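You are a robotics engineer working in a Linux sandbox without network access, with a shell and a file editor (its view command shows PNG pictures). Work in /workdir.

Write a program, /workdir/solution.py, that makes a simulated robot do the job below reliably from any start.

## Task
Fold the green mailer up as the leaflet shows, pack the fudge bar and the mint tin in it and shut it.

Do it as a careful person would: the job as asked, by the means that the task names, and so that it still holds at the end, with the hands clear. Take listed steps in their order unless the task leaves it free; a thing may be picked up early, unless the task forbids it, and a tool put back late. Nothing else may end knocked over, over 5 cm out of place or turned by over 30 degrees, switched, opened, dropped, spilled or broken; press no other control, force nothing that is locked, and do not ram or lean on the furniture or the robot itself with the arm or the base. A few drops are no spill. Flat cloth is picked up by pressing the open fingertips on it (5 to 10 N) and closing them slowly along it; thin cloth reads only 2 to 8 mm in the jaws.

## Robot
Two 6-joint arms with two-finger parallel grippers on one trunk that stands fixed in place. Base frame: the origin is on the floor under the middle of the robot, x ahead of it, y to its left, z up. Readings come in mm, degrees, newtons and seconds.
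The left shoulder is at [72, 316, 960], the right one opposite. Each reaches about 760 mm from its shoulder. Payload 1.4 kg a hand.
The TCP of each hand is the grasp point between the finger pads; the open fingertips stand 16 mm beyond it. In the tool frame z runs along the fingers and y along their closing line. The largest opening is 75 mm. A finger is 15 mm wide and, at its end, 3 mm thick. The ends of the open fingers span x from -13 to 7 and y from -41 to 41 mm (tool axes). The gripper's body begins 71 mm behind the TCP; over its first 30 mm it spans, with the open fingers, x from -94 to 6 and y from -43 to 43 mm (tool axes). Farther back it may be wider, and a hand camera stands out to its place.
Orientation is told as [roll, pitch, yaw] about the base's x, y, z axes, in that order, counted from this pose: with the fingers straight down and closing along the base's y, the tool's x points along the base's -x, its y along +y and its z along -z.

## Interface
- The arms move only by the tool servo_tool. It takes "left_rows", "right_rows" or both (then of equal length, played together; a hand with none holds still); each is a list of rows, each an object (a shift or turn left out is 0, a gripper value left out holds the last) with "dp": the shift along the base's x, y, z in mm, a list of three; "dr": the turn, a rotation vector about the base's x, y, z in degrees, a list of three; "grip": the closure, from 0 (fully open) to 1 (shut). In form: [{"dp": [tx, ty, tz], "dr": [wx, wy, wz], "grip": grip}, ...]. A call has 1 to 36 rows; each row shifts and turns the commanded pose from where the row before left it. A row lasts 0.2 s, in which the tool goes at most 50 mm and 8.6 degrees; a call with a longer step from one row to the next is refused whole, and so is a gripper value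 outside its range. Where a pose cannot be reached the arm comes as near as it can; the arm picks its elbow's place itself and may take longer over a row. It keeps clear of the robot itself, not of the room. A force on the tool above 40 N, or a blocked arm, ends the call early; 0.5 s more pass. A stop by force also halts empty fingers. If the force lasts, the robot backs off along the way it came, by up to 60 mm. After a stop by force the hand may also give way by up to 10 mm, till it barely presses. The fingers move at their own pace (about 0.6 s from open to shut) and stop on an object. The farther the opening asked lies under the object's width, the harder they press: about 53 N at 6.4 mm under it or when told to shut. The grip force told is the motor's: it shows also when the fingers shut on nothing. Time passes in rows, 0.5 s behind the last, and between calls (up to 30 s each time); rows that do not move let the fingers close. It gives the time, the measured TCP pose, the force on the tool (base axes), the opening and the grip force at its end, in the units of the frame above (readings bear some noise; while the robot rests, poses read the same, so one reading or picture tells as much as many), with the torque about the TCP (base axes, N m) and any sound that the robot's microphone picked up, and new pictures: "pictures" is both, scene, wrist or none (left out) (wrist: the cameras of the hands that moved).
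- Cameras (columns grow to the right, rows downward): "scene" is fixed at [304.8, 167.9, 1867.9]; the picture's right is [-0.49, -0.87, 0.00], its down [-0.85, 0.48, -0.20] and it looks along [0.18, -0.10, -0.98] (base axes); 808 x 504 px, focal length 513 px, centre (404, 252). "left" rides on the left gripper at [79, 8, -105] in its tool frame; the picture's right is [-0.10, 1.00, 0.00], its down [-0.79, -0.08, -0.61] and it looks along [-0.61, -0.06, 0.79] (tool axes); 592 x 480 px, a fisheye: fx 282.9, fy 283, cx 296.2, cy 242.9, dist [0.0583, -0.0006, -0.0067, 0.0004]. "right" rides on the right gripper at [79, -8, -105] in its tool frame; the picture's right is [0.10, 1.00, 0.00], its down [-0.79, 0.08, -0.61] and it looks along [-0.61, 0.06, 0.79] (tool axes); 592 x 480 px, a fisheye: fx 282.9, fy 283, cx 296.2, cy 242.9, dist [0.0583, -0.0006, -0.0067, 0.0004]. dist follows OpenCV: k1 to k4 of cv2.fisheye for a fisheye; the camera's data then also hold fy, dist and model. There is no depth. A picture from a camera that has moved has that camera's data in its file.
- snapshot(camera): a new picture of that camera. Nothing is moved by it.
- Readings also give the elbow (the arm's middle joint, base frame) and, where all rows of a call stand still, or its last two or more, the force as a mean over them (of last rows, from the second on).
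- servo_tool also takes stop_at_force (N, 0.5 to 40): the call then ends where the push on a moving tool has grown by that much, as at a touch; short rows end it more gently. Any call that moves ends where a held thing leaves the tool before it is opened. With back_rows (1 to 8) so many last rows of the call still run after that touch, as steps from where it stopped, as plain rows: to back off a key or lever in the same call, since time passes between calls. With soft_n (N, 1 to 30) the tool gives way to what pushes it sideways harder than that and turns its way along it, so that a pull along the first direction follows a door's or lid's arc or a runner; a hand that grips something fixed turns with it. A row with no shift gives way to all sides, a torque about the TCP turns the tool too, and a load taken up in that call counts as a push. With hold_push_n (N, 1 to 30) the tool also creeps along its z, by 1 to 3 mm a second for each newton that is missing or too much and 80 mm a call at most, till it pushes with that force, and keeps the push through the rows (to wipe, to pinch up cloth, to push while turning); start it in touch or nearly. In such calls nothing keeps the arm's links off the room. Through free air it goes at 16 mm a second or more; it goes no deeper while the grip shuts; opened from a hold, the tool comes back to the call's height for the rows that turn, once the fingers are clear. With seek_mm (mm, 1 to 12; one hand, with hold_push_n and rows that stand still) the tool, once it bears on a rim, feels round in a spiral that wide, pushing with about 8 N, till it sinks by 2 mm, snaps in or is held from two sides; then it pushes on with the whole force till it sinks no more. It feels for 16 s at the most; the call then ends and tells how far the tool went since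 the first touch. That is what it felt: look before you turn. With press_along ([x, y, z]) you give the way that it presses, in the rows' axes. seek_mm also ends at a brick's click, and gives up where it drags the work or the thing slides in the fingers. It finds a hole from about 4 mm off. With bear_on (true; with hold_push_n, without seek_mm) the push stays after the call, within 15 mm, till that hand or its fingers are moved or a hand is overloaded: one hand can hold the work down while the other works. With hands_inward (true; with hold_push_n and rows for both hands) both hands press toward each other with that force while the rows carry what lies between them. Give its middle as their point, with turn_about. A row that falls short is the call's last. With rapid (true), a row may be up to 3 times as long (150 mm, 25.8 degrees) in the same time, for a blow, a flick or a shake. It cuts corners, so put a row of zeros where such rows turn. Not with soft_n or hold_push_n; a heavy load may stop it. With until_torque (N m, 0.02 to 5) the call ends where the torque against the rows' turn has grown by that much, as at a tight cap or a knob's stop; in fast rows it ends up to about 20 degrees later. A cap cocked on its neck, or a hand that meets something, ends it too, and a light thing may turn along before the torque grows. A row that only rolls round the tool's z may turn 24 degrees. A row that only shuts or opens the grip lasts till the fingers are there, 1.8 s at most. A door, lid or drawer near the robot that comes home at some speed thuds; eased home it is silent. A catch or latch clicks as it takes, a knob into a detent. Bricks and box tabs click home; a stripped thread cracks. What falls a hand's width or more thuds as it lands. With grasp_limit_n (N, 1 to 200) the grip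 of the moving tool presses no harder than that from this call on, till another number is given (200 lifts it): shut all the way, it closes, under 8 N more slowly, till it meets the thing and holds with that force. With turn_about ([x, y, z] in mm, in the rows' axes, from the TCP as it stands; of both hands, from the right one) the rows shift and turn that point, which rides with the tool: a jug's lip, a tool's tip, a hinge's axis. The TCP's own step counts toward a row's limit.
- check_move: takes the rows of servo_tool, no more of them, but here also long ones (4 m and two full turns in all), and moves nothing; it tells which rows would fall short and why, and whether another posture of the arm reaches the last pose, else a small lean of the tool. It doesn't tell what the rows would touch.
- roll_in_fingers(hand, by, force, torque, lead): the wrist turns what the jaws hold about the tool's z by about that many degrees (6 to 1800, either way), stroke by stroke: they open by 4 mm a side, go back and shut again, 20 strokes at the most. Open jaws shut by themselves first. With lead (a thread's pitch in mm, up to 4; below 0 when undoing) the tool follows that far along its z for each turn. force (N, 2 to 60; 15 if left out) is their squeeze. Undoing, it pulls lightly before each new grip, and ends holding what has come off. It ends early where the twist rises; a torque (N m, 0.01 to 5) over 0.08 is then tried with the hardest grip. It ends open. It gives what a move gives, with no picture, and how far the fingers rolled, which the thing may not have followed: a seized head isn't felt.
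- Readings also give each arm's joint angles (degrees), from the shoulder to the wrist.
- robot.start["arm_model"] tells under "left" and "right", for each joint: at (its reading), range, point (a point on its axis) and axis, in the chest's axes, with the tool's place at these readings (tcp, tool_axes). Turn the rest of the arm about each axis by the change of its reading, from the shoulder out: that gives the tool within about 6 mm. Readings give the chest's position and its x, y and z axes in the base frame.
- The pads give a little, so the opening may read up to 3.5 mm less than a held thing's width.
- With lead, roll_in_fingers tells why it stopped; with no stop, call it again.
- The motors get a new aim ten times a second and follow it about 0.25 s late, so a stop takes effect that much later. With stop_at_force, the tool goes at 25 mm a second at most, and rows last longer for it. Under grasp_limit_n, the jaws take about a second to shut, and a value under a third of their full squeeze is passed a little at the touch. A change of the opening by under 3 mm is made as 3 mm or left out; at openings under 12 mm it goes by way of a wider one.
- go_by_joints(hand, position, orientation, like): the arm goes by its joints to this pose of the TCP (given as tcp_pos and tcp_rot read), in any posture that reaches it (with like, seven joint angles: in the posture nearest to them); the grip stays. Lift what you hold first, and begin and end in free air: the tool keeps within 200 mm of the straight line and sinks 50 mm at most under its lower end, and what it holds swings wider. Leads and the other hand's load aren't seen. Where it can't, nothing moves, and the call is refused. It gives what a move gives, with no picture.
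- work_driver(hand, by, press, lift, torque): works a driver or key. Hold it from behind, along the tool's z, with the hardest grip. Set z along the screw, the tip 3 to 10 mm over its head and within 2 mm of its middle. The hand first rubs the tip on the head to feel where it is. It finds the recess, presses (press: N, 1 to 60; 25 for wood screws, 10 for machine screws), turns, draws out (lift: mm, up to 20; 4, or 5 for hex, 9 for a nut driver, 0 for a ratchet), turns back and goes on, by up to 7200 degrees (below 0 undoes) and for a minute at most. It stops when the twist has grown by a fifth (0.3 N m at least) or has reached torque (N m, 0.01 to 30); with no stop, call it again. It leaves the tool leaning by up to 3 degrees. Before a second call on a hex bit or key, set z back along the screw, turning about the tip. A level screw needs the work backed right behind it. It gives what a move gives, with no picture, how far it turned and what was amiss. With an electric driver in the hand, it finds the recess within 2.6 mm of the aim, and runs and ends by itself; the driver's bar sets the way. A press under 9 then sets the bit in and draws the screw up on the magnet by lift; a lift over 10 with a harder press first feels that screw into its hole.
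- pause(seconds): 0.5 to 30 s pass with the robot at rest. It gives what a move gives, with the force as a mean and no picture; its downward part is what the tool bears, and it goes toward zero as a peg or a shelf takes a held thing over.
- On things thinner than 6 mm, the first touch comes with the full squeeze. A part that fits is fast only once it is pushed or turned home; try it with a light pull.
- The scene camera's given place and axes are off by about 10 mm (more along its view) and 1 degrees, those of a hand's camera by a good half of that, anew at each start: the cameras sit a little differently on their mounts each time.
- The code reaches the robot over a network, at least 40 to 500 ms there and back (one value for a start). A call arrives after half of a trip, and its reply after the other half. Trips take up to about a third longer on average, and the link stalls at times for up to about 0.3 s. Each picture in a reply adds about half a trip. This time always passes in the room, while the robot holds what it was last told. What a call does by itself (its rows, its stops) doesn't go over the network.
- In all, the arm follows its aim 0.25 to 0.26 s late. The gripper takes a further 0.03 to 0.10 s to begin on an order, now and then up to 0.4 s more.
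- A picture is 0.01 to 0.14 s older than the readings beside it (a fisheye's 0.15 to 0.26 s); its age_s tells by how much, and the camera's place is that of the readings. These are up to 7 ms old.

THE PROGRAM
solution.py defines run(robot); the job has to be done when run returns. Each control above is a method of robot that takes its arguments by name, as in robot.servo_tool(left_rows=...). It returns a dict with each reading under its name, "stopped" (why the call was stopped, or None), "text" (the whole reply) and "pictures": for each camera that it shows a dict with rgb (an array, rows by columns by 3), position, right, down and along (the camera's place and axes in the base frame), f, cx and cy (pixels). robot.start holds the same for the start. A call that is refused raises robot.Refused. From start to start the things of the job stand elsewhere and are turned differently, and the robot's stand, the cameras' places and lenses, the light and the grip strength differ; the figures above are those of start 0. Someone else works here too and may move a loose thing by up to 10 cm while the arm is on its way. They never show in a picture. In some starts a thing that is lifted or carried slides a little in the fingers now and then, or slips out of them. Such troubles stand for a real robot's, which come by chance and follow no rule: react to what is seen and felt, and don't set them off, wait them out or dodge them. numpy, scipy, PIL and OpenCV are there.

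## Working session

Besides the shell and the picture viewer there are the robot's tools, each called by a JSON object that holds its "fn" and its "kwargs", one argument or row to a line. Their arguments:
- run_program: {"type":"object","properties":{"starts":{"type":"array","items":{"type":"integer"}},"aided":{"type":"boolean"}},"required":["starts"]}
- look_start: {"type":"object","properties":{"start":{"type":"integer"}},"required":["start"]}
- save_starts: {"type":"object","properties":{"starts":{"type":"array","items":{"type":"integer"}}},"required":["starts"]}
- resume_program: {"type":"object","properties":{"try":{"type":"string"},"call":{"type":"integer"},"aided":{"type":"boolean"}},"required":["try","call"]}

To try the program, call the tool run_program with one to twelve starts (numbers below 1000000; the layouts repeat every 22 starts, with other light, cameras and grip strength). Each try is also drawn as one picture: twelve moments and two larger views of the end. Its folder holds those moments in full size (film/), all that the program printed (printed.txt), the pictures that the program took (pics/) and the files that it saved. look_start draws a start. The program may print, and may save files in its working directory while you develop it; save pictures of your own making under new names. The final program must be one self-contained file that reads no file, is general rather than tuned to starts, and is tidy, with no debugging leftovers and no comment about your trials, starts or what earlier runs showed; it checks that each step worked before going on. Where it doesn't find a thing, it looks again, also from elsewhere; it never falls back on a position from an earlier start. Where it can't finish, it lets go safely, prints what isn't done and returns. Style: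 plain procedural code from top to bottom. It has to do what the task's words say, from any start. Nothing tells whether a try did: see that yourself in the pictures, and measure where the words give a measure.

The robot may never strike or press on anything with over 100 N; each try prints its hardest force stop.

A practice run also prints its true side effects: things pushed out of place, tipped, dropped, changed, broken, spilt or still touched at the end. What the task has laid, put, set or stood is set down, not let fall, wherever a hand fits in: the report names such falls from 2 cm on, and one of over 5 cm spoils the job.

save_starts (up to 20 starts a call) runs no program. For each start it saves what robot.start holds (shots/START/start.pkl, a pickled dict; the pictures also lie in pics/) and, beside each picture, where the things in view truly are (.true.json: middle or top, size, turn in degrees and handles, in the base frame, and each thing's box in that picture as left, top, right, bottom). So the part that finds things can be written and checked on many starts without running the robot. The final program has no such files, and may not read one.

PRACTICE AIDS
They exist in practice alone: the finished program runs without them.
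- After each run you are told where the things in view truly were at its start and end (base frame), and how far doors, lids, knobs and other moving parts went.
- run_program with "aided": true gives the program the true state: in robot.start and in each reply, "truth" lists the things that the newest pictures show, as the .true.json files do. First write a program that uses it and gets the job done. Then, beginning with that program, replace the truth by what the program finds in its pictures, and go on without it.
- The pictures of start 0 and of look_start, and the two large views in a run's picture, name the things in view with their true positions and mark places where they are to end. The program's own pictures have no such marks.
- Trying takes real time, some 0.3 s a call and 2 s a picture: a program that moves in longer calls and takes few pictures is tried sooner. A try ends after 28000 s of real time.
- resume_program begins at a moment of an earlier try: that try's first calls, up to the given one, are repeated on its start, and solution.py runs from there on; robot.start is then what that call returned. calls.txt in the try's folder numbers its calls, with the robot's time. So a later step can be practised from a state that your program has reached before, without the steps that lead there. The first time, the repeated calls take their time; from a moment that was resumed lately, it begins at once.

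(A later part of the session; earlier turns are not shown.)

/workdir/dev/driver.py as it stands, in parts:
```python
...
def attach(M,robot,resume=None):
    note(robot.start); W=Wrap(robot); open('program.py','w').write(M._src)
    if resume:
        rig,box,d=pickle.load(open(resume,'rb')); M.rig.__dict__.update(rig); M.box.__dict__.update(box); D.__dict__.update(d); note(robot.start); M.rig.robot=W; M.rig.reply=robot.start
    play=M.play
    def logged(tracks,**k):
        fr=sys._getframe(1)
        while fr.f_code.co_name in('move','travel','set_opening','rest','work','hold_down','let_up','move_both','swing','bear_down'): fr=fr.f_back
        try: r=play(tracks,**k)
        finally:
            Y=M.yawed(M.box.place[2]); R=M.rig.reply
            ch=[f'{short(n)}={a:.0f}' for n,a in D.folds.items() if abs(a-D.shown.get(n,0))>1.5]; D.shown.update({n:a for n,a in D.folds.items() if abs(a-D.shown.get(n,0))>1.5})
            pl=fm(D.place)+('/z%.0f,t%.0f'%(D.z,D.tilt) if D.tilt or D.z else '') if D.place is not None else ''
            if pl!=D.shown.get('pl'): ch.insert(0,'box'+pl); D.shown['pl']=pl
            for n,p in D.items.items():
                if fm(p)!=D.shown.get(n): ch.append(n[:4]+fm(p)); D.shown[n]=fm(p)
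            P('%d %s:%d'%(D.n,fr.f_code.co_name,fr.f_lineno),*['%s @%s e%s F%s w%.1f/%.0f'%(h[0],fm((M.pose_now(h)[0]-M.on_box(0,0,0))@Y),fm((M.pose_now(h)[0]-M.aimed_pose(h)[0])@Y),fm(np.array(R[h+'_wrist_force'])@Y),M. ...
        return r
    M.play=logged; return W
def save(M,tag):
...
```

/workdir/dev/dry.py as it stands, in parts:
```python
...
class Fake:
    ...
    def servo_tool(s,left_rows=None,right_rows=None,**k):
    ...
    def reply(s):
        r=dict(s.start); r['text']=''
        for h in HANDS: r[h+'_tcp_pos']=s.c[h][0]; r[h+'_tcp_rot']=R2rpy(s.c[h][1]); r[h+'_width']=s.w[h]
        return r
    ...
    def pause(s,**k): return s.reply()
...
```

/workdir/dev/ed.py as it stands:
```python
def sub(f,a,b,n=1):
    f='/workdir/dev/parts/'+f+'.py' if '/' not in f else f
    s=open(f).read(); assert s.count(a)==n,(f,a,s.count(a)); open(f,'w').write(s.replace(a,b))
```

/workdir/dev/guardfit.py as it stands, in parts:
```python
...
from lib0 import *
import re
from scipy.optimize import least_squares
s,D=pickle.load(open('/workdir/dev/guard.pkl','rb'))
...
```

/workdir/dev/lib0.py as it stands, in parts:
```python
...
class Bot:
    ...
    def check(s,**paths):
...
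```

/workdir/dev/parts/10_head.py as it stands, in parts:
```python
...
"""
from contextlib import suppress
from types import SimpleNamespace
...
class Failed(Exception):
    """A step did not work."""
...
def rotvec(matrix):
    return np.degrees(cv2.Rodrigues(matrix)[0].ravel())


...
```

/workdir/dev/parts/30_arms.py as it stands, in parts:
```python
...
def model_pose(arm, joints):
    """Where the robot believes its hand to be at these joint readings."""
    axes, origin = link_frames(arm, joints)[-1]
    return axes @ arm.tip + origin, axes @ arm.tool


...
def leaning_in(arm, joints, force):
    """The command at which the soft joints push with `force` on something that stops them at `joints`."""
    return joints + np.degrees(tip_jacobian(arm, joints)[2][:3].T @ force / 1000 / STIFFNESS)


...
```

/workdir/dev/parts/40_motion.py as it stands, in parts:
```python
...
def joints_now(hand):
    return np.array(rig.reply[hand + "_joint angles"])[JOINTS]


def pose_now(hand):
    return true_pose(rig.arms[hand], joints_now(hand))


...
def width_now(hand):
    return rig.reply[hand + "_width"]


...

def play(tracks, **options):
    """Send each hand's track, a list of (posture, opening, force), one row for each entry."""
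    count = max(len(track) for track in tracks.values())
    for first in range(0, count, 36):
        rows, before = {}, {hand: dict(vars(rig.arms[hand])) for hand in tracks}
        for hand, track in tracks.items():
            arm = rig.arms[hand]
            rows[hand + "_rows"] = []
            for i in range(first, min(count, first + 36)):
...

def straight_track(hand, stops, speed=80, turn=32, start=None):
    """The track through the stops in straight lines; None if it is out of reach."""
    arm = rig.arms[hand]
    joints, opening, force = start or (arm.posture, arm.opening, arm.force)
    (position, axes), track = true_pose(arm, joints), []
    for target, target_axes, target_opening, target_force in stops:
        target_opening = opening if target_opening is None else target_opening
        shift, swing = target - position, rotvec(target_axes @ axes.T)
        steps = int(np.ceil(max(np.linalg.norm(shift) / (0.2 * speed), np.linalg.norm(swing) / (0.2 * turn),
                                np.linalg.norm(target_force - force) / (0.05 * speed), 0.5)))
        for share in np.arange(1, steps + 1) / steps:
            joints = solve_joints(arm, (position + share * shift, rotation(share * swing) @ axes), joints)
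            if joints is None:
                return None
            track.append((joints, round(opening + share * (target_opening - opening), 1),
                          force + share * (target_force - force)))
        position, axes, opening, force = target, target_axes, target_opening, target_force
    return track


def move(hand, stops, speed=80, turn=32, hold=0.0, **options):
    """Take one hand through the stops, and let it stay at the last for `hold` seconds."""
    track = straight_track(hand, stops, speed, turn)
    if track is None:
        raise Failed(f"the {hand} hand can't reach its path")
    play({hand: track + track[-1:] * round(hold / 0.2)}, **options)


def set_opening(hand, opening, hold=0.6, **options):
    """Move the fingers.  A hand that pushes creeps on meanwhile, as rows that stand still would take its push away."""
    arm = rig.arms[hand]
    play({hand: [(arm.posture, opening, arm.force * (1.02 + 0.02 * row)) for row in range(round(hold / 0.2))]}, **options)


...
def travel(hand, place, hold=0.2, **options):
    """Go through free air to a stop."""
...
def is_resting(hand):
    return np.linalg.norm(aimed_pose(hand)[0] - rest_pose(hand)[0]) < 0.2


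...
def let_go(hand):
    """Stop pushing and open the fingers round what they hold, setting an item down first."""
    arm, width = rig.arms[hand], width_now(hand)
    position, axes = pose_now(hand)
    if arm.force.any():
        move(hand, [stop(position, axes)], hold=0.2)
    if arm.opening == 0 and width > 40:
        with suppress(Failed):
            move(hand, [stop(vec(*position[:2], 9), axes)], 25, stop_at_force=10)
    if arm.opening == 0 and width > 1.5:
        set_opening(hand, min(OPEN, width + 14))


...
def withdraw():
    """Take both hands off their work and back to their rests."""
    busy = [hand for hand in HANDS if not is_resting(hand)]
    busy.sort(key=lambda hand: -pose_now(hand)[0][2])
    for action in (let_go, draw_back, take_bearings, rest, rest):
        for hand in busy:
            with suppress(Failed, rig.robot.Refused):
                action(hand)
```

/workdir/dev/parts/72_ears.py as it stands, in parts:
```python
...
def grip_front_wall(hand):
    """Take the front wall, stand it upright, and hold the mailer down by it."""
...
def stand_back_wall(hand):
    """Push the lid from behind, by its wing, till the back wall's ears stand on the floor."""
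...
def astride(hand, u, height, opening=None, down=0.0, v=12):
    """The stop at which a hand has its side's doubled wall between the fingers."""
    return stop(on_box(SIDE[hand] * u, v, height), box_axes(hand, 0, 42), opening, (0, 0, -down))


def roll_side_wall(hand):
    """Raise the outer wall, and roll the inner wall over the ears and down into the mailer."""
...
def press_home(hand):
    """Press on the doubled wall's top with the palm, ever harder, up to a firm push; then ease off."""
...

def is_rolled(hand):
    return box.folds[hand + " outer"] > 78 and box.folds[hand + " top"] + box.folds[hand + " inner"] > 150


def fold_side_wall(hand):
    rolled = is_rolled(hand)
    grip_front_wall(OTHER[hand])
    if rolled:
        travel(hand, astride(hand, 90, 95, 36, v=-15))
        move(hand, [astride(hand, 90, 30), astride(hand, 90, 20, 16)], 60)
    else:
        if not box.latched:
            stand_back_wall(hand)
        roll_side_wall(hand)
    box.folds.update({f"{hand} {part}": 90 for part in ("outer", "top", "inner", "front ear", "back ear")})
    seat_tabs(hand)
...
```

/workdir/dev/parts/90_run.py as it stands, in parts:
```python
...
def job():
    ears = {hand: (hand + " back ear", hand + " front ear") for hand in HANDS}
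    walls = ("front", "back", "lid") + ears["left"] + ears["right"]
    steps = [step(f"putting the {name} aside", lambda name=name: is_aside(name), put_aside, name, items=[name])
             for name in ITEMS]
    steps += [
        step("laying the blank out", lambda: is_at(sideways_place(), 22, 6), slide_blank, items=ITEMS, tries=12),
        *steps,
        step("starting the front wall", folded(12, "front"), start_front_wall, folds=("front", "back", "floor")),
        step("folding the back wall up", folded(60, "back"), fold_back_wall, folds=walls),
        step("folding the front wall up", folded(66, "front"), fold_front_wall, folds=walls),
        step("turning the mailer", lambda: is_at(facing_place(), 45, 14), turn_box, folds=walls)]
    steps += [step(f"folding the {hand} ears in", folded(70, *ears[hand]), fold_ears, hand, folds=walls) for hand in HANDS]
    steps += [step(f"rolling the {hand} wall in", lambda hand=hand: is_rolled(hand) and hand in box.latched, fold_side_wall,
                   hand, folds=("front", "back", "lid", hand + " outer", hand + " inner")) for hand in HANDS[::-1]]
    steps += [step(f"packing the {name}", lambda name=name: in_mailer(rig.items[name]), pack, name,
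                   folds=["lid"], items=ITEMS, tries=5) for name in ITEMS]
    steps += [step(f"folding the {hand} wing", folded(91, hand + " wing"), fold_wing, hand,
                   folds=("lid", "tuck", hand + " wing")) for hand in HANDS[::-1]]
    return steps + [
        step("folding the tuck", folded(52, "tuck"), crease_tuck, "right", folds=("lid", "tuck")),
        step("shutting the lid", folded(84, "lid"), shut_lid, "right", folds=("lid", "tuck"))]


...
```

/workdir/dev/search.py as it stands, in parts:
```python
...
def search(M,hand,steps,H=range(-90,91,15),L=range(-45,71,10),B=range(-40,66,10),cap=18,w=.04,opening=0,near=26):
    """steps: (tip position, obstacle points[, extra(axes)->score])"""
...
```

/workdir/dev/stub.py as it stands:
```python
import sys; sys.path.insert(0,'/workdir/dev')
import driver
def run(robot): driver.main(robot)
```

```bash
cd /workdir && cat dev/sum.sh dev/ed.py; sed -n '/^-- 11/,/^-- 13/p' runs/066_start22/log.txt | cut -c1-260 | head -70
```

```text
#!/bin/bash
# summary of the last N runs from step $2 on
for d in $(ls -dt runs/* | head -${1:-1} | sort); do echo "#### $d"; sed -n "/^-- ${2:-5} /,\$p" $d/log.txt | grep -E "^==|LOCATE|PREGRASP|PRINT|END|Error" | cut -c1-${3:-200}; done
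def sub(f,a,b,n=1):
    f='/workdir/dev/parts/'+f+'.py' if '/' not in f else f
    s=open(f).read(); assert s.count(a)==n,(f,a,s.count(a)); open(f,'w').write(s.replace(a,b))
-- 11 rolling the right wall in
203 grip_front_wall:1270 l @-6,-63,91 e-1,1,2 F-1,-1,0 w56.0/0 
204 grip_front_wall:1271 l @-4,-58,32 e1,1,3 F-0,0,1 w56.0/0 
205 grip_card:983 l @-5,-59,30 e0,0,1 F1,0,1 w2.5/27 box407,-3,-91/z1,t0 F=84 B=67 
206 grip_front_wall:1277 l @-5,-57,28 e-0,-1,-1 F-1,-1,11 w2.5/27 F=89 
207 stand_back_wall:1312 r @174,128,109 e2,-0,1 F-0,-2,0 w0.0/41 
208 stand_back_wall:1313 r @113,88,124 e3,1,-2 F0,4,-1 w0.0/41 B=82 
209 stand_back_wall:1314 r @113,47,130 e3,5,0 F1,2,-0 w0.0/40 box407,-3,-91/z2,t2 F=91 B=92 rw=5 L=3 
210 stand_back_wall:1315 r @173,75,130 e1,1,1 F-3,-6,1 w0.0/41 box407,-3,-91/z1,t0 F=89 B=90 rw=1 
211 roll_side_wall:1334 r @246,-21,37 e1,4,2 F-0,0,1 w0.0/41 
212 roll_side_wall:1335 l @-5,-55,50 e-0,1,-3 F1,2,-0 w2.5/28 box407,-3,-90/z13,t8 F=82 B=87 lo=2 
213 roll_side_wall:1336 r @219,-26,3 e3,-1,-2 F2,2,-2 w0.0/41 
214 roll_side_wall:1337 l @-6,-57,28 e-1,-1,-2 F-3,-2,15 w2.5/28 box408,-1,-90/z1,t0 F=90 ro=3 rt=2 L=1 
215 roll_side_wall:1338 r @93,10,116 e-0,-0,0 F2,1,1 w0.0/40 l @-6,-57,28 e-1,-0,-2 F-3,-2,13 w2.5/28 box409,0,-90/z1,t0 ro=85 rt=7 ri=6 rbe=89 
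216 roll_side_wall:1339 r @77,7,74 e-4,-5,-6 F0,1,2 w66.0/0 l @-6,-57,27 e-1,-1,-2 F-3,-2,12 w2.5/28 box409,0,-90 ro=82 rt=81 ri=12 
217 roll_side_wall:1340 r @82,10,21 e-3,-2,-3 F0,1,2 w46.5/0 l @-6,-57,28 e-1,-0,-2 F-2,-1,13 w2.5/28 ro=88 ri=71 
218 roll_side_wall:1341 r @83,10,20 e-7,-2,-0 F-2,0,2 w23.0/1 l @-6,-57,28 e-1,-0,-2 F-2,-1,12 w2.5/28 rt=87 ri=78 
219 pinch_wall:1355 r @89,10,20 e-1,-2,0 F-1,-0,1 w8.8/29 ro=90 rt=70 ri=110 
220 pinch_wall:1362 r @87,12,21 e-3,0,1 F0,-1,0 w13.8/0 ri=105 
221 pinch_wall:1363 r @89,12,22 e-1,0,2 F-0,-1,1 w9.0/11 ri=111 
222 seat_tabs:1374 r @88,21,19 e-2,-3,11 F2,-9,15 w8.8/32 box415,1,-88 F=88 ri=109 
223 press_home:1347 r @87,19,16 e-3,-5,9 F4,-10,24 w8.8/32 
224 press_home:1347 r @86,19,16 e-4,-5,8 F3,-14,28 w8.8/32 rt=72 
225 press_home:1350 r @88,21,18 e-3,-3,10 F2,-9,17 w8.8/32 box416,1,-88 
226 seat_tabs:1376 r @89,19,14 e0,0,0 F0,0,0 w15.8/0 box416,1,-89/z1,t0 rt=69 stopped in row 2 (right hand): the force on the tool passed its limit at 40 N (t stops so far: 1, the hardest at 40 N
PRINT While rolling the right wall in: a move was cut short: stopped in row 2 (right hand): the force on the tool passed its limit at 40 N (the readings are from after the stop); the commanded pose is now the measured one.
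227 let_go:468 l @-5,-50,30 e-0,-0,-0 F-0,-0,0 w16.5/0 box416,0,-89  stops so far: 1, the hardest at 40 N
228 draw_back:476 l @-59,-54,121 e-1,-3,-5 F0,-0,-1 w16.5/0  stops so far: 1, the hardest at 40 N
229 draw_back:476 r @94,-32,108 e5,-4,-8 F-0,-0,-1 w16.0/2 box367,-15,-87/z64,t16 ri=103  stops so far: 1, the hardest at 40 N
232 withdraw:496 l @-330,-107,188 e1,-1,-2 F0,1,-0 w0.0/41 box365,-17,-87/z62,t16  stops so far: 1, the hardest at 40 N
233 withdraw:496 r @330,-103,188 e1,-1,-2 F-1,2,-1 w10.5/6 box282,-241,-89/z166,t51 ri=108 B=82  stops so far: 1, the hardest at 40 N
237 looks:886 l @-442,-69,215 e-0,-1,-0 F1,-1,-1 w0.0/41  stops so far: 1, the hardest at 40 N
239 looks:888 l @-330,-105,190 e1,1,0 F-1,3,2 w0.0/41  stops so far: 1, the hardest at 40 N
240 looks:886 r @439,-64,215 e1,-2,-0 F-1,-1,-1 w10.2/5 box363,-351,-114/z190,t40  stops so far: 1, the hardest at 40 N
242 looks:888 r @330,-102,189 e1,-0,-1 F1,3,0 w10.2/5 box285,-242,-90/z167,t51  stops so far: 1, the hardest at 40 N
243 looks:886 l @-172,-56,215 e-1,-1,-0 F-1,1,-0 w0.0/40  stops so far: 1, the hardest at 40 N
245 looks:888 l @-331,-106,190 e0,0,-0 F-0,1,-0 w0.0/41  stops so far: 1, the hardest at 40 N
246 looks:886 r @171,-54,215 e2,-1,0 F-0,-2,-1 w8.8/24 box308,-93,-71/z192,t39  stops so far: 1, the hardest at 40 N
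248 looks:888 r @330,-101,189 e1,1,-1 F-1,-2,-2 w8.8/24 box287,-240,-91/z168,t51  stops so far: 1, the hardest at 40 N
248 LOCATE n=7 cpu13 395,-2,-90 err 122.5,234.0,0.8 F=90/87 B=91/82 L=2/1 ro=90/90 ri=90/109  share 0.16,0.06,0.14,0.00,0.11,0.06 the mailer doesn't show as it should
PRINT Stopped: the mailer doesn't show as it should. Not done: rolling the right wall in, rolling the left wall in, packing the fudge bar, packing the mint tin, folding the right wing, folding the left wing, folding the tuck, shutting the lid
END call 248 t=595 rfe=90 F=87 ro=90 rt=71 ri=109 lfe=97 rbe=90 B=82 lo=0 lt=-0 rw=1 lbe=90 L=1 lw=0 li=-0 T=1
```

```bash
cd /workdir && grep -n "left the tool" -B6 -A14 runs/066_start24/log.txt | cut -c1-260 | head -60; grep -h "pinch_wall" runs/06[456]_start*/log.txt | awk '{print $2,$7}' | tr '\n' ' ' | fold -w 220
```

```text
218-235 roll_side_wall:1335 l @-7,-56,51 e-2,1,-3 F1,2,-1 w2.5/26 box406,0,-90/z13,t8 lo=2 F=82 B=85 
219-236 roll_side_wall:1336 r @220,-27,2 e4,-2,-3 F1,3,-2 w0.0/0 
220-237 roll_side_wall:1337 l @-7,-58,28 e-2,-1,-1 F-2,-2,13 w2.5/26 box407,3,-90/z1,t0 F=90 ro=4 rt=2 ri=2 
221-238 roll_side_wall:1338 r @93,9,116 e-1,-1,0 F0,4,-1 w0.0/0 l @-6,-58,28 e-1,-2,-1 F-4,-1,14 w2.5/27 box407,3,-89 ro=86 rt=7 ri=6 rbe=89 
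222-239 roll_side_wall:1339 r @77,6,73 e-3,-6,-7 F2,-2,2 w66.2/0 l @-6,-58,28 e-1,-2,-1 F-5,-1,14 w2.5/27 ro=81 rt=84 ri=12 
223-240 roll_side_wall:1340 r @83,7,18 e-2,-5,-6 F0,-1,1 w45.0/1 l @-6,-58,28 e-1,-2,-1 F-2,-1,13 w2.5/26 ro=88 rt=86 ri=69 
224:241 roll_side_wall:1341 r @84,11,20 e0,0,0 F-0,0,-0 w16.6/2 l @-5,-56,31 e0,0,0 F-1,-0,1 w2.5/27 box408,3,-89/z1,t0 rt=71 ri=101 stopped in row 4 (right hand): the held thing left the tool; the commanded pose 
225:PRINT While rolling the right wall in: a move was cut short: stopped in row 4 (right hand): the held thing left the tool; the commanded pose is now the measured one.
226:242 let_go:468 l @-6,-56,30 e0,0,0 F-1,-0,1 w16.6/0 box407,4,-89 lo=0 rt=75 ri=105 stopped in row 1 (right hand): the held thing left the tool; the commanded pose 
227-243 draw_back:476 l @-59,-57,124 e-0,-1,-1 F1,0,-1 w16.6/0 
228-244 draw_back:476 r @87,-38,120 e1,-2,-3 F-0,1,-1 w15.8/0 
229-247 withdraw:496 l @-330,-105,188 e1,1,-2 F2,-0,-1 w0.0/1 
230-248 withdraw:496 r @330,-109,189 e1,1,-1 F0,0,0 w0.0/2 
231-251 LOCATE n=3 cpu1 399,1,-88 err 0.6,-3.9,0.1 F=90/88 B=84/85 L=3/1 ro=103/90 ri=41/105  share 0.94 
232-252 grip_front_wall:1270 l @-5,-55,91 e0,3,1 F0,-1,1 w56.5/0 
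233-253 grip_front_wall:1271 l @-6,-55,31 e-1,2,1 F1,-0,1 w56.5/0 
234-254 grip_card:983 l @-5,-57,30 e-0,-0,0 F-1,-1,0 w2.5/27 box408,3,-88/z1,t0 
235-255 grip_front_wall:1274 l @-6,-56,30 e-1,0,-2 F2,2,-4 w2.5/27 box408,4,-88/z1,t0 
236-256 grip_front_wall:1276 l @-5,-55,30 e-0,2,-2 F1,3,-1 w2.5/26 box404,5,-89/z1,t0 
237-257 grip_front_wall:1277 l @-6,-56,27 e-1,1,-2 F-2,-1,13 w2.5/27 box404,5,-89 
238-258 stand_back_wall:1312 r @175,127,110 e3,-1,1 F-0,-3,0 w0.0/2 
239-259 stand_back_wall:1313 r @110,87,125 e-0,-0,-2 F1,6,-2 w0.0/2 box404,5,-89/z1,t0 
240-260 stand_back_wall:1314 r @111,50,130 e1,7,1 F2,3,-1 w0.0/2 box404,5,-89/z3,t2 B=91 L=6 rw=7 
pinch_wall:1355 w8.6/40 pinch_wall:1362 w13.7/0 pinch_wall:1363 w8.8/30 pinch_wall:1362 w13.9/0 pinch_wall:1363 w9.2/14 pinch_wall:1355 w8.6/37 pinch_wall:1362 w13.7/0 pinch_wall:1363 w8.6/33 pinch_wall:1362 w13.7/0 pinc
h_wall:1363 w8.6/32 pinch_wall:1362 w13.7/0 pinch_wall:1363 w9.0/19 pinch_wall:1355 w8.8/29 pinch_wall:1362 w13.8/0 pinch_wall:1363 w9.0/11 pinch_wall:1355 w8.6/36 pinch_wall:1362 w13.7/0 pinch_wall:1363 w8.6/27 pinch_wa
ll:1362 w13.7/0 pinch_wall:1363 w9.0/13 pinch_wall:1355 w8.6/35 pinch_wall:1362 w13.7/0 pinch_wall:1363 w8.6/23 pinch_wall:1362 w14.0/0 pinch_wall:1363 w9.0/7 pinch_wall:1355 w8.6/29 pinch_wall:1362 w13.9/0 pinch_wall:13
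63 w8.9/25 pinch_wall:1362 w13.9/0 pinch_wall:1363 w8.9/27 pinch_wall:1362 w13.9/0 pinch_wall:1363 w8.9/29 pinch_wall:1362 w13.9/0 pinch_wall:1363 w8.9/18 pinch_wall:1355 w8.6/34 pinch_wall:1362 w13.5/0 pinch_wall:1363 w
9.2/9 pinch_wall:1355 w8.7/35 pinch_wall:1362 w13.7/0 pinch_wall:1363 w10.3/6 pinch_wall:1362 w14.1/0 pinch_wall:1363 w9.1/15 pinch_wall:1355 w8.7/32 pinch_wall:1362 w13.7/0 pinch_wall:1363 w8.7/33 pinch_wall:1362 w13.7/
0 pinch_wall:1363 w8.7/32 pinch_wall:1362 w13.7/0 pinch_wall:1363 w9.1/19 pinch_wall:1355 w8.7/37 pinch_wall:1362 w13.6/0 pinch_wall:1363 w8.8/20 pinch_wall:1362 w13.9/0 pinch_wall:1363 w9.2/11 pinch_wall:1355 w8.7/30 pi
nch_wall:1362 w13.8/0 pinch_wall:1363 w8.8/19 
```

```bash
cd /workdir && cat > /tmp/e1.py <<'EOF'
import sys; sys.path.insert(0,'dev')
from ed import sub
s=open('dev/parts/40_motion.py').read()
a=s.index('def play('); b=s.index('def straight_track(')
s=s[:a]+'''def send(tracks, **options):
    """Make one call, with a row for each entry of the hands' tracks."""
    rows, before = {}, {hand: dict(vars(rig.arms[hand])) for hand in tracks}
    for hand, track in tracks.items():
        arm = rig.arms[hand]
        rows[hand + "_rows"] = []
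        for arm.posture, opening, arm.force in track:
            aim = leaning_in(arm, arm.posture, arm.force)
            (p0, r0), (p1, r1) = model_pose(arm, arm.aim), model_pose(arm, aim)
            row = {"dp": (p1 - p0 - TIP * (r1[:, 2] - r0[:, 2])).tolist(), "dr": rotvec(r1 @ r0.T).tolist()}
            if opening != arm.opening:
                row["grip"] = float(1 - opening / OPEN)
            rows[hand + "_rows"].append(row)
            arm.aim, arm.opening = aim, opening
    try:
        rig.reply = rig.robot.servo_tool(**rows, **options)
    except rig.robot.Refused as refusal:
        for hand in tracks:
            vars(rig.arms[hand]).update(before[hand])
        raise Failed(f"a move was refused: {refusal}") from None
    rig.clicks += "click" in rig.reply["text"]


def cut_short(hand, track):
    """Note that a hand has stopped at the track's first entry, and give the track with a lead back into it."""
    arm = rig.arms[hand]
    joints, arm.opening, force = track[0]
    arm.aim = arm.posture = joints_now(hand)
    arm.force = np.zeros(3)
    return [(arm.aim + share * (joints - arm.aim), arm.opening, share * force) for share in np.arange(1, 6) / 6] + track


def play(tracks, resumptions=3, **options):
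    """Take the hands along their tracks, lists of (posture, opening, force).  Where the robot stops because card
    has slid out from between open fingers, the hands go on."""
    count = max(len(track) for track in tracks.values())
    tracks = {hand: track + track[-1:] * (count - len(track)) for hand, track in tracks.items()}
    for first in range(0, count, 36):
        send({hand: track[first:first + 36] for hand, track in tracks.items()}, **options)
        stopped = rig.reply["stopped"]
        if stopped:
            row = re.search(r"row (\\d+)", stopped)
            done = min(count, first + (int(row[1]) if row else 36))
            remains = {hand: cut_short(hand, tracks[hand][done - 1:] if hand in tracks else [(arm.posture, arm.opening, arm.force)])
                       for hand, arm in rig.arms.items()}
            loss = re.search(r"(left|right) hand.*held thing left", stopped)
            if loss and rig.arms[loss[1]].opening > 0 and resumptions:
                return play(remains, resumptions - 1)
            raise Failed(f"a move was cut short: {stopped}")
        if "out of reach" in rig.reply["text"]:
            for hand, track in tracks.items():
                cut_short(hand, track[first:first + 36][-1:])
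            raise Failed("a move was out of reach")


'''+s[b:]
open('dev/parts/40_motion.py','w').write(s)
sub('10_head','from contextlib','import re\nfrom contextlib')
sub('40_motion','''    if arm.opening == 0 and width > 1.5:
        set_opening(hand, min(OPEN, width + 14))
''','''    if arm.opening < 40 and width > 1.5:
        set_opening(hand, float(np.clip(width + 8, 40, OPEN)))
''')
sub('40_motion','''    """Take both hands off their work and back to their rests."""
    busy = [hand for hand in HANDS if not is_resting(hand)]
    busy.sort(key=lambda hand: -pose_now(hand)[0][2])
    for action in (let_go, draw_back, take_bearings, rest, rest):
        for hand in busy:
            with suppress(Failed, rig.robot.Refused):
                action(hand)
''','''    """Take both hands off their work, the one that holds the mailer last, and back to their rests."""
    busy = [hand for hand in HANDS if not is_resting(hand)]
    busy.sort(key=lambda hand: (1.2 < width_now(hand) < 5, -pose_now(hand)[0][2]))
    actions = [(action, hand) for hand in busy for action in (let_go, draw_back)]
    for action, hand in actions + [(action, hand) for action in (take_bearings, rest, rest) for hand in busy]:
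        with suppress(Failed, rig.robot.Refused):
            action(hand)
''')
sub('72_ears','''def is_rolled(hand):
    return box.folds[hand + " outer"] > 78 and box.folds[hand + " top"] + box.folds[hand + " inner"] > 150


def fold_side_wall(hand):
    rolled = is_rolled(hand)
    grip_front_wall(OTHER[hand])
    if rolled:
        travel(hand, astride(hand, 90, 95, 36, v=-15))
        move(hand, [astride(hand, 90, 30), astride(hand, 90, 20, 16)], 60)
    else:
        if not box.latched:
            stand_back_wall(hand)
        roll_side_wall(hand)
''','''def is_latched(hand):
    return hand in box.latched and box.folds[hand + " outer"] > 70


def fold_side_wall(hand):
    grip_front_wall(OTHER[hand])
    if not box.latched:
        stand_back_wall(hand)
    roll_side_wall(hand)
''')
sub('90_run','''lambda hand=hand: is_rolled(hand) and hand in box.latched, fold_side_wall,
                   hand, folds=("front", "back", "lid", hand + " outer", hand + " inner")) for hand in HANDS[::-1]]''','''lambda hand=hand: is_latched(hand), fold_side_wall, hand,
                   folds=("front", "back", "lid", hand + " outer")) for hand in HANDS[::-1]]''')
sub('/workdir/dev/driver.py','    play=M.play\n','    play=M.send\n')
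sub('/workdir/dev/driver.py',"in('move',","in('play','move',")
sub('/workdir/dev/driver.py','M.play=logged','M.send=logged')
EOF
python3 /tmp/e1.py; grep -n "play" dev/monte.py dev/dryjob.py dev/kin.py | head; grep -ho "stopped[^;]*;" runs/*/log.txt runs/*/printed.txt runs/*/calls.txt | sed 's/[0-9]\+/N/g' | sort | uniq -c | sort -rn | head -20
cat > solution.py <<'EOF'
import sys; sys.path.insert(0,'/workdir/dev')
import random
def run(robot):
    random.seed(1)
    res={}
    for rep in range(4):
        combos=[(o,l) for o in (13,14,17,22) for l in (4,7.5,9,11,14)]
        random.shuffle(combos)
        for o,l in combos:
            robot.servo_tool(right_rows=[{'grip':1-o/75}])
            r=robot.servo_tool(right_rows=[{'grip':1}]+[{}]*5,grasp_limit_n=l)
            r2=robot.pause(seconds=1.5)
            res.setdefault((o,l),[]).append('%.1f/%.0f>%.1f/%.0f%s'%(r['right_width'],r['right_finger_force'],r2['right_width'],r2['right_finger_force'],'S' if r['stopped'] else ''))
    for k in sorted(res): print(k,*res[k])
EOF
```

```text
dev/kin.py:8:    def play(tracks,**k):
dev/kin.py:21:    M.play=play; M.locate=lambda *a,**k:None
      5 stopped in row N (left hand): the held thing left the tool;
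      4 stopped in row N (right hand): the held thing left the tool;
      3 stopped in row N (right hand): the force on the tool passed its limit at N N (the readings are from after the stop);
      3 stopped in row N (left hand): the force on the tool passed its limit at N N (the readings are from after the stop);
      2 stopped in row N (right hand): the force on the tool changed by as much as was asked;
      1 stopped': None, 'text': "right hand would fall short: row N (row N: the arm can't take that pose from this posture;
      1 stopped in row N (left hand): the arm was blocked;
```

{"fn": "resume_program", "kwargs": {
  "try": "066_start22",
  "call": 219,
  "aided": true
}}

```text
start 22: the program ran to its end; ended at 1056 s after 240 calls; force stops 0; side effects: favour front is still touched; favour right side is still touched; favour right inner is still touched; picture: runs/067_start22/film.png
truly, at the start (base frame, mm): green mailer middle [486.0, 256.0, 741.0], turned -158.0 degrees; fudge bar middle [556.0, 480.0, 749.0], turned -37.0 degrees; green mailer inside top [487.0, 253.0, 743.0], turned -158.0 degrees; mint tin middle [545.0, -157.0, 749.0], turned 26.0 degrees; green mailer right front ear middle [347.0, 295.0, 741.0], turned to -0.0 degrees (shut 90.0, open 0.0); green mailer front wall middle [454.0, 338.0, 741.0], turned to 0.0 degrees (shut 90.0, open 0.0); chocolate mousse middle [400.0, -600.0, 769.0], turned -90.0 degrees; green mailer right outer wall middle [370.0, 210.0, 741.0], turned to -0.0 degrees (shut 90.0, open 0.0); green mailer right wall top middle [337.0, 198.0, 741.0], turned to -0.0 degrees (shut 90.0, open 0.0); green mailer right inner wall middle [305.0, 185.0, 741.0], turned to -0.0 degrees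 (shut 90.0, open 0.0); green mailer left front ear middle [561.0, 379.0, 741.0], turned to -0.0 degrees (shut 90.0, open 0.0); pistachio mousse middle [400.0, -675.0, 769.0], turned -90.0 degrees; green mailer right back ear middle [411.0, 134.0, 741.0], turned to 0.0 degrees (shut 90.0, open 0.0); green mailer back wall middle [518.0, 174.0, 741.0], turned to -0.0 degrees (shut 90.0, open 0.0); green mailer left outer wall middle [602.0, 302.0, 741.0], turned to -0.0 degrees (shut 90.0, open 0.0); green mailer left wall top middle [634.0, 315.0, 741.0], turned to 0.0 degrees (shut 90.0, open 0.0)
truly, at the end (base frame, mm): green mailer middle [412.0, -3.0, 741.0], turned -90.0 degrees; fudge bar middle [556.0, 480.0, 749.0], turned -37.0 degrees; green mailer inside top [416.0, -3.0, 743.0], turned -90.0 degrees; mint tin middle [400.0, -346.0, 749.0], turned 0.0 degrees; green mailer right outer wall middle [411.0, -96.0, 773.0], turned to 89.8 degrees (shut 90.0, open 0.0); green mailer right inner wall middle [411.0, -90.0, 775.0], turned to 104.1 degrees (shut 90.0, open 0.0); green mailer front wall middle [354.0, -2.0, 773.0], turned to 88.8 degrees (shut 90.0, open 0.0); green mailer right front ear middle [379.0, -93.0, 772.0], turned to 89.5 degrees (shut 90.0, open 0.0); green mailer right wall top middle [411.0, -93.0, 805.0], turned to 76.2 degrees (shut 90.0, open 0.0); green mailer right back ear middle [445.0, -93.0, 774.0], turned to 89.5 degrees (shut 90.0, open 0.0); green mailer left front ear middle [380.0, 84.0, 772.0], turned to 97.4 degrees (shut 90.0, open 0.0); green mailer back wall middle [470.0, -3.0, 773.0], turned to 85.5 degrees (shut 90.0, open 0.0); green mailer right lid wing middle [475.0, -108.0, 860.0], turned to 1.1 degrees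 (shut 90.0, open 0.0); green mailer left back ear middle [446.0, 87.0, 774.0], turned to 90.1 degrees (shut 90.0, open 0.0); green mailer left outer wall middle [412.0, 122.0, 742.0], turned to 0.4 degrees (shut 90.0, open 0.0); green mailer lid middle [476.0, -3.0, 859.0], turned to 0.9 degrees (shut 90.0, open 0.0)
truly, parts that move: green mailer right front ear turns from 90 (shut) to 0 (open) degrees: -0 at the start, -9.9 to 153.5 on the way, 89.5 at the end; green mailer front wall turns from 90 (shut) to 0 (open) degrees: 0 at the start, 0 to 139.7 on the way, 88.8 at the end; green mailer right outer wall turns from 90 (shut) to 0 (open) degrees: -0 at the start, -0.2 to 90 on the way, 89.8 at the end; green mailer right wall top turns from 90 (shut) to 0 (open) degrees: -0 at the start, -0 to 86.6 on the way, 76.2 at the end; green mailer right inner wall turns from 90 (shut) to 0 (open) degrees: -0 at the start, -0 to 111.4 on the way, 104.1 at the end; green mailer left front ear turns from 90 (shut) to 0 (open) degrees: -0 at the start, -9.9 to 168.7 on the way, 97.4 at the end; green mailer right back ear turns from 90 (shut) to 0 (open) degrees: 0 at the start, -34.3 to 149.3 on the way, 89.5 at the end; green mailer back wall turns from 90 (shut) to 0 (open) degrees: -0 at the start, -0 to 149.9 on the way, 85.5 at the end
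(13, 4) 8.5/36>8.5/35 9.2/6>9.2/6 10.5/3>10.5/3 9.2/8>9.2/8
(13, 7.5) 8.8/24>8.8/24 8.8/31>8.8/31 9.2/6>9.2/6 9.2/8>9.2/9
(13, 9) 9.0/18>9.0/18 9.2/5>9.2/6 9.0/17>9.0/17 9.2/8>9.2/8
(13, 11) 9.2/6>9.2/7 9.0/13>9.0/13 8.8/21>8.8/21 9.0/23>9.0/22
(13, 14) 9.0/18>9.0/18 9.0/18>9.0/18 8.5/33>8.5/33 8.8/28>8.8/28
(14, 4) 9.2/5>9.2/6 10.5/2>10.5/2 9.2/6>9.2/6 8.8/26>8.8/27
(14, 7.5) 8.8/31>8.8/30 9.0/17>9.0/17 9.0/17>9.0/17 9.0/25>9.0/25
(14, 9) 9.0/18>9.0/17 9.0/12>9.0/12 9.0/24>9.0/24 9.0/25>9.0/24
(14, 11) 9.0/13>9.0/13 9.0/17>9.0/17 8.5/32>8.5/32 9.0/14>9.0/14
(14, 14) 9.0/13>9.0/14 9.0/11>9.0/12 9.0/11>9.0/11 9.0/17>9.0/17
(17, 4) 10.5/3>10.5/3 9.2/7>9.2/6 9.0/19>9.0/20 9.0/23>9.0/23
(17, 7.5) 9.2/8>9.2/7 9.0/9>9.0/8 9.0/19>9.0/19 8.8/26>8.8/26
(17, 9) 9.0/11>9.0/11 9.2/6>9.2/6 9.0/13>9.0/12 9.0/22>9.0/23
(17, 11) 8.8/31>8.8/31 9.0/8>9.0/8 9.0/19>9.0/18 9.2/11>9.2/11
(17, 14) 8.5/32>8.5/33 8.5/33>8.5/32 8.5/32>8.5/32 9.0/14>9.0/14
(22, 4) 12.5/2>12.5/2 9.0/18>9.0/18 12.5/3>12.5/3 8.8/26>8.8/26
(22, 7.5) 8.8/28>8.8/27 9.0/8>9.0/8 9.2/7>9.2/6 9.0/24>9.0/24
(22, 9) 9.0/13>9.0/13 8.8/30>8.8/31 9.2/8>9.2/8 9.0/22>9.0/22
(22, 11) 9.0/11>9.0/11 9.0/15>9.0/14 9.0/13>9.0/13 9.0/23>9.0/23
(22, 14) 9.0/15>9.0/15 9.0/14>9.0/14 8.8/20>8.8/20 8.8/27>8.8/27
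```

```bash
cd /workdir && cat > /tmp/e2.py <<'EOF'
import sys; sys.path.insert(0,'dev')
from ed import sub
sub('72_ears','''    """Pinch the doubled wall till its tabs stand over their slots, and keep it so with a light grip."""''','''    """Pinch the doubled wall till its tabs stand over their slots."""''')
sub('72_ears','''    for force in (7.5, 11, 11, 14):
        set_opening(hand, 14, 0.2)
        set_opening(hand, 0, 1.2, grasp_limit_n=force)
        if width_now(hand) < 9.6 and rig.reply[hand + "_finger_force"] < 19:
            break
''','''

def slide_down_wall(hand):
    """Grip the pinched wall anew till the grip is light enough to slide on it, and bring the palm down on its top."""
    for _ in range(10):
        set_opening(hand, 14, 0.2)
        set_opening(hand, 0, 1.2, grasp_limit_n=9)
        if width_now(hand) < 9.6 and rig.reply[hand + "_finger_force"] < 19:
            move(hand, [astride(hand, 90, 8, down=4, v=24)], 30)
            if rig.reply[hand + "_finger_force"] < 22:
                return True
            move(hand, [astride(hand, 90, 20)], 60)
    return False
''')
sub('72_ears','''            move(hand, [astride(hand, 90, 8, down=4, v=24)], 30)
            press_home(hand)
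            set_opening(hand, 16)
            press_home(hand)
''','''            if slide_down_wall(hand):
                press_home(hand)
                set_opening(hand, 16)
                press_home(hand)
''')
sub('72_ears','''    move(hand, [astride(hand, 90, 8, down=6, v=24)])
''','''    move(hand, [astride(hand, 90, pose_now(hand)[0][2], down=6, v=24)])
''')
EOF
python3 /tmp/e2.py; cp dev/stub.py solution.py; sed -n '/^-- 11/,/^-- 12/p' runs/066_start3/log.txt | cut -c1-200 | tail -26
```

```text
264 pinch_wall:1363 r @89,10,21 e-1,-2,1 F-1,0,1 w8.9/25 box397,4,-89 rt=76 ri=104 
265 pinch_wall:1362 r @90,11,21 e0,-1,1 F0,-1,0 w13.9/0 
266 pinch_wall:1363 r @89,11,21 e-1,-1,1 F-0,-1,1 w8.9/27 
267 pinch_wall:1362 r @90,11,21 e-0,-1,1 F0,0,-1 w13.9/0 ri=102 
268 pinch_wall:1363 r @89,11,21 e-1,-1,1 F1,0,0 w8.9/29 box397,4,-89/z1,t0 rt=78 
269 pinch_wall:1362 r @90,11,22 e0,-1,2 F-0,0,0 w13.9/0 box397,4,-89 
270 pinch_wall:1363 r @90,11,22 e-0,-1,2 F1,1,0 w8.9/18 box397,4,-89/z1,t0 
271 seat_tabs:1374 r @87,20,20 e-3,-4,12 F3,-11,15 w9.2/19 box403,6,-87 F=88 
272 press_home:1347 r @87,20,19 e-3,-4,11 F3,-10,24 w9.2/18 rt=80  heard: click, click
273 press_home:1347 r @88,21,16 e-2,-3,8 F2,-11,25 w9.2/19 
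274 press_home:1347 r @89,21,12 e-1,-3,4 F3,-10,26 w9.2/19 
275 press_home:1350 r @87,23,15 e-3,-1,7 F2,-6,10 w9.2/18 
276 seat_tabs:1376 r @88,22,11 e-2,-2,3 F-1,-3,9 w16.2/0 rt=84 ri=95 B=88 
277 press_home:1347 r @86,20,8 e-4,-4,1 F0,-4,15 w16.2/0 ro=90 rt=88 ri=92 
278 press_home:1347 r @86,20,8 e-4,-4,0 F1,-3,20 w16.2/0 
279 press_home:1347 r @86,20,8 e-4,-3,-0 F2,-4,26 w16.2/1 
280 press_home:1350 r @87,22,10 e-3,-2,2 F-0,-1,7 w15.8/0 
281 seat_tabs:1385 r @93,-15,93 e3,-0,-2 F-1,1,-1 w35.6/0 box403,6,-87/z1,t0 
282 fold_side_wall:1413 r @331,-108,190 e0,-1,-0 F0,4,0 w0.0/0 
283 release_front_wall:1282 l @-6,-51,31 e-1,6,1 F-0,-1,-1 w2.6/22 box402,5,-88/z1,t0 
284 release_front_wall:1283 l @-9,-55,28 e-4,1,-1 F-0,0,-1 w35.6/0 box402,5,-88 lo=0 
285 release_front_wall:1284 l @-10,-55,92 e-5,2,-3 F1,1,-4 w35.6/0 
286 looks:881 l @-329,-104,188 e0,-0,-2 F0,0,-0 w0.0/42 
289 LOCATE n=3 cpu1 405,4,-88 err 2.8,-1.1,0.3 F=90/89 B=90/88 L=-1/1 ro=91/90 ri=90/91  share 0.98 
== s12 call 289 t=566
-- 12 rolling the left wall in
```

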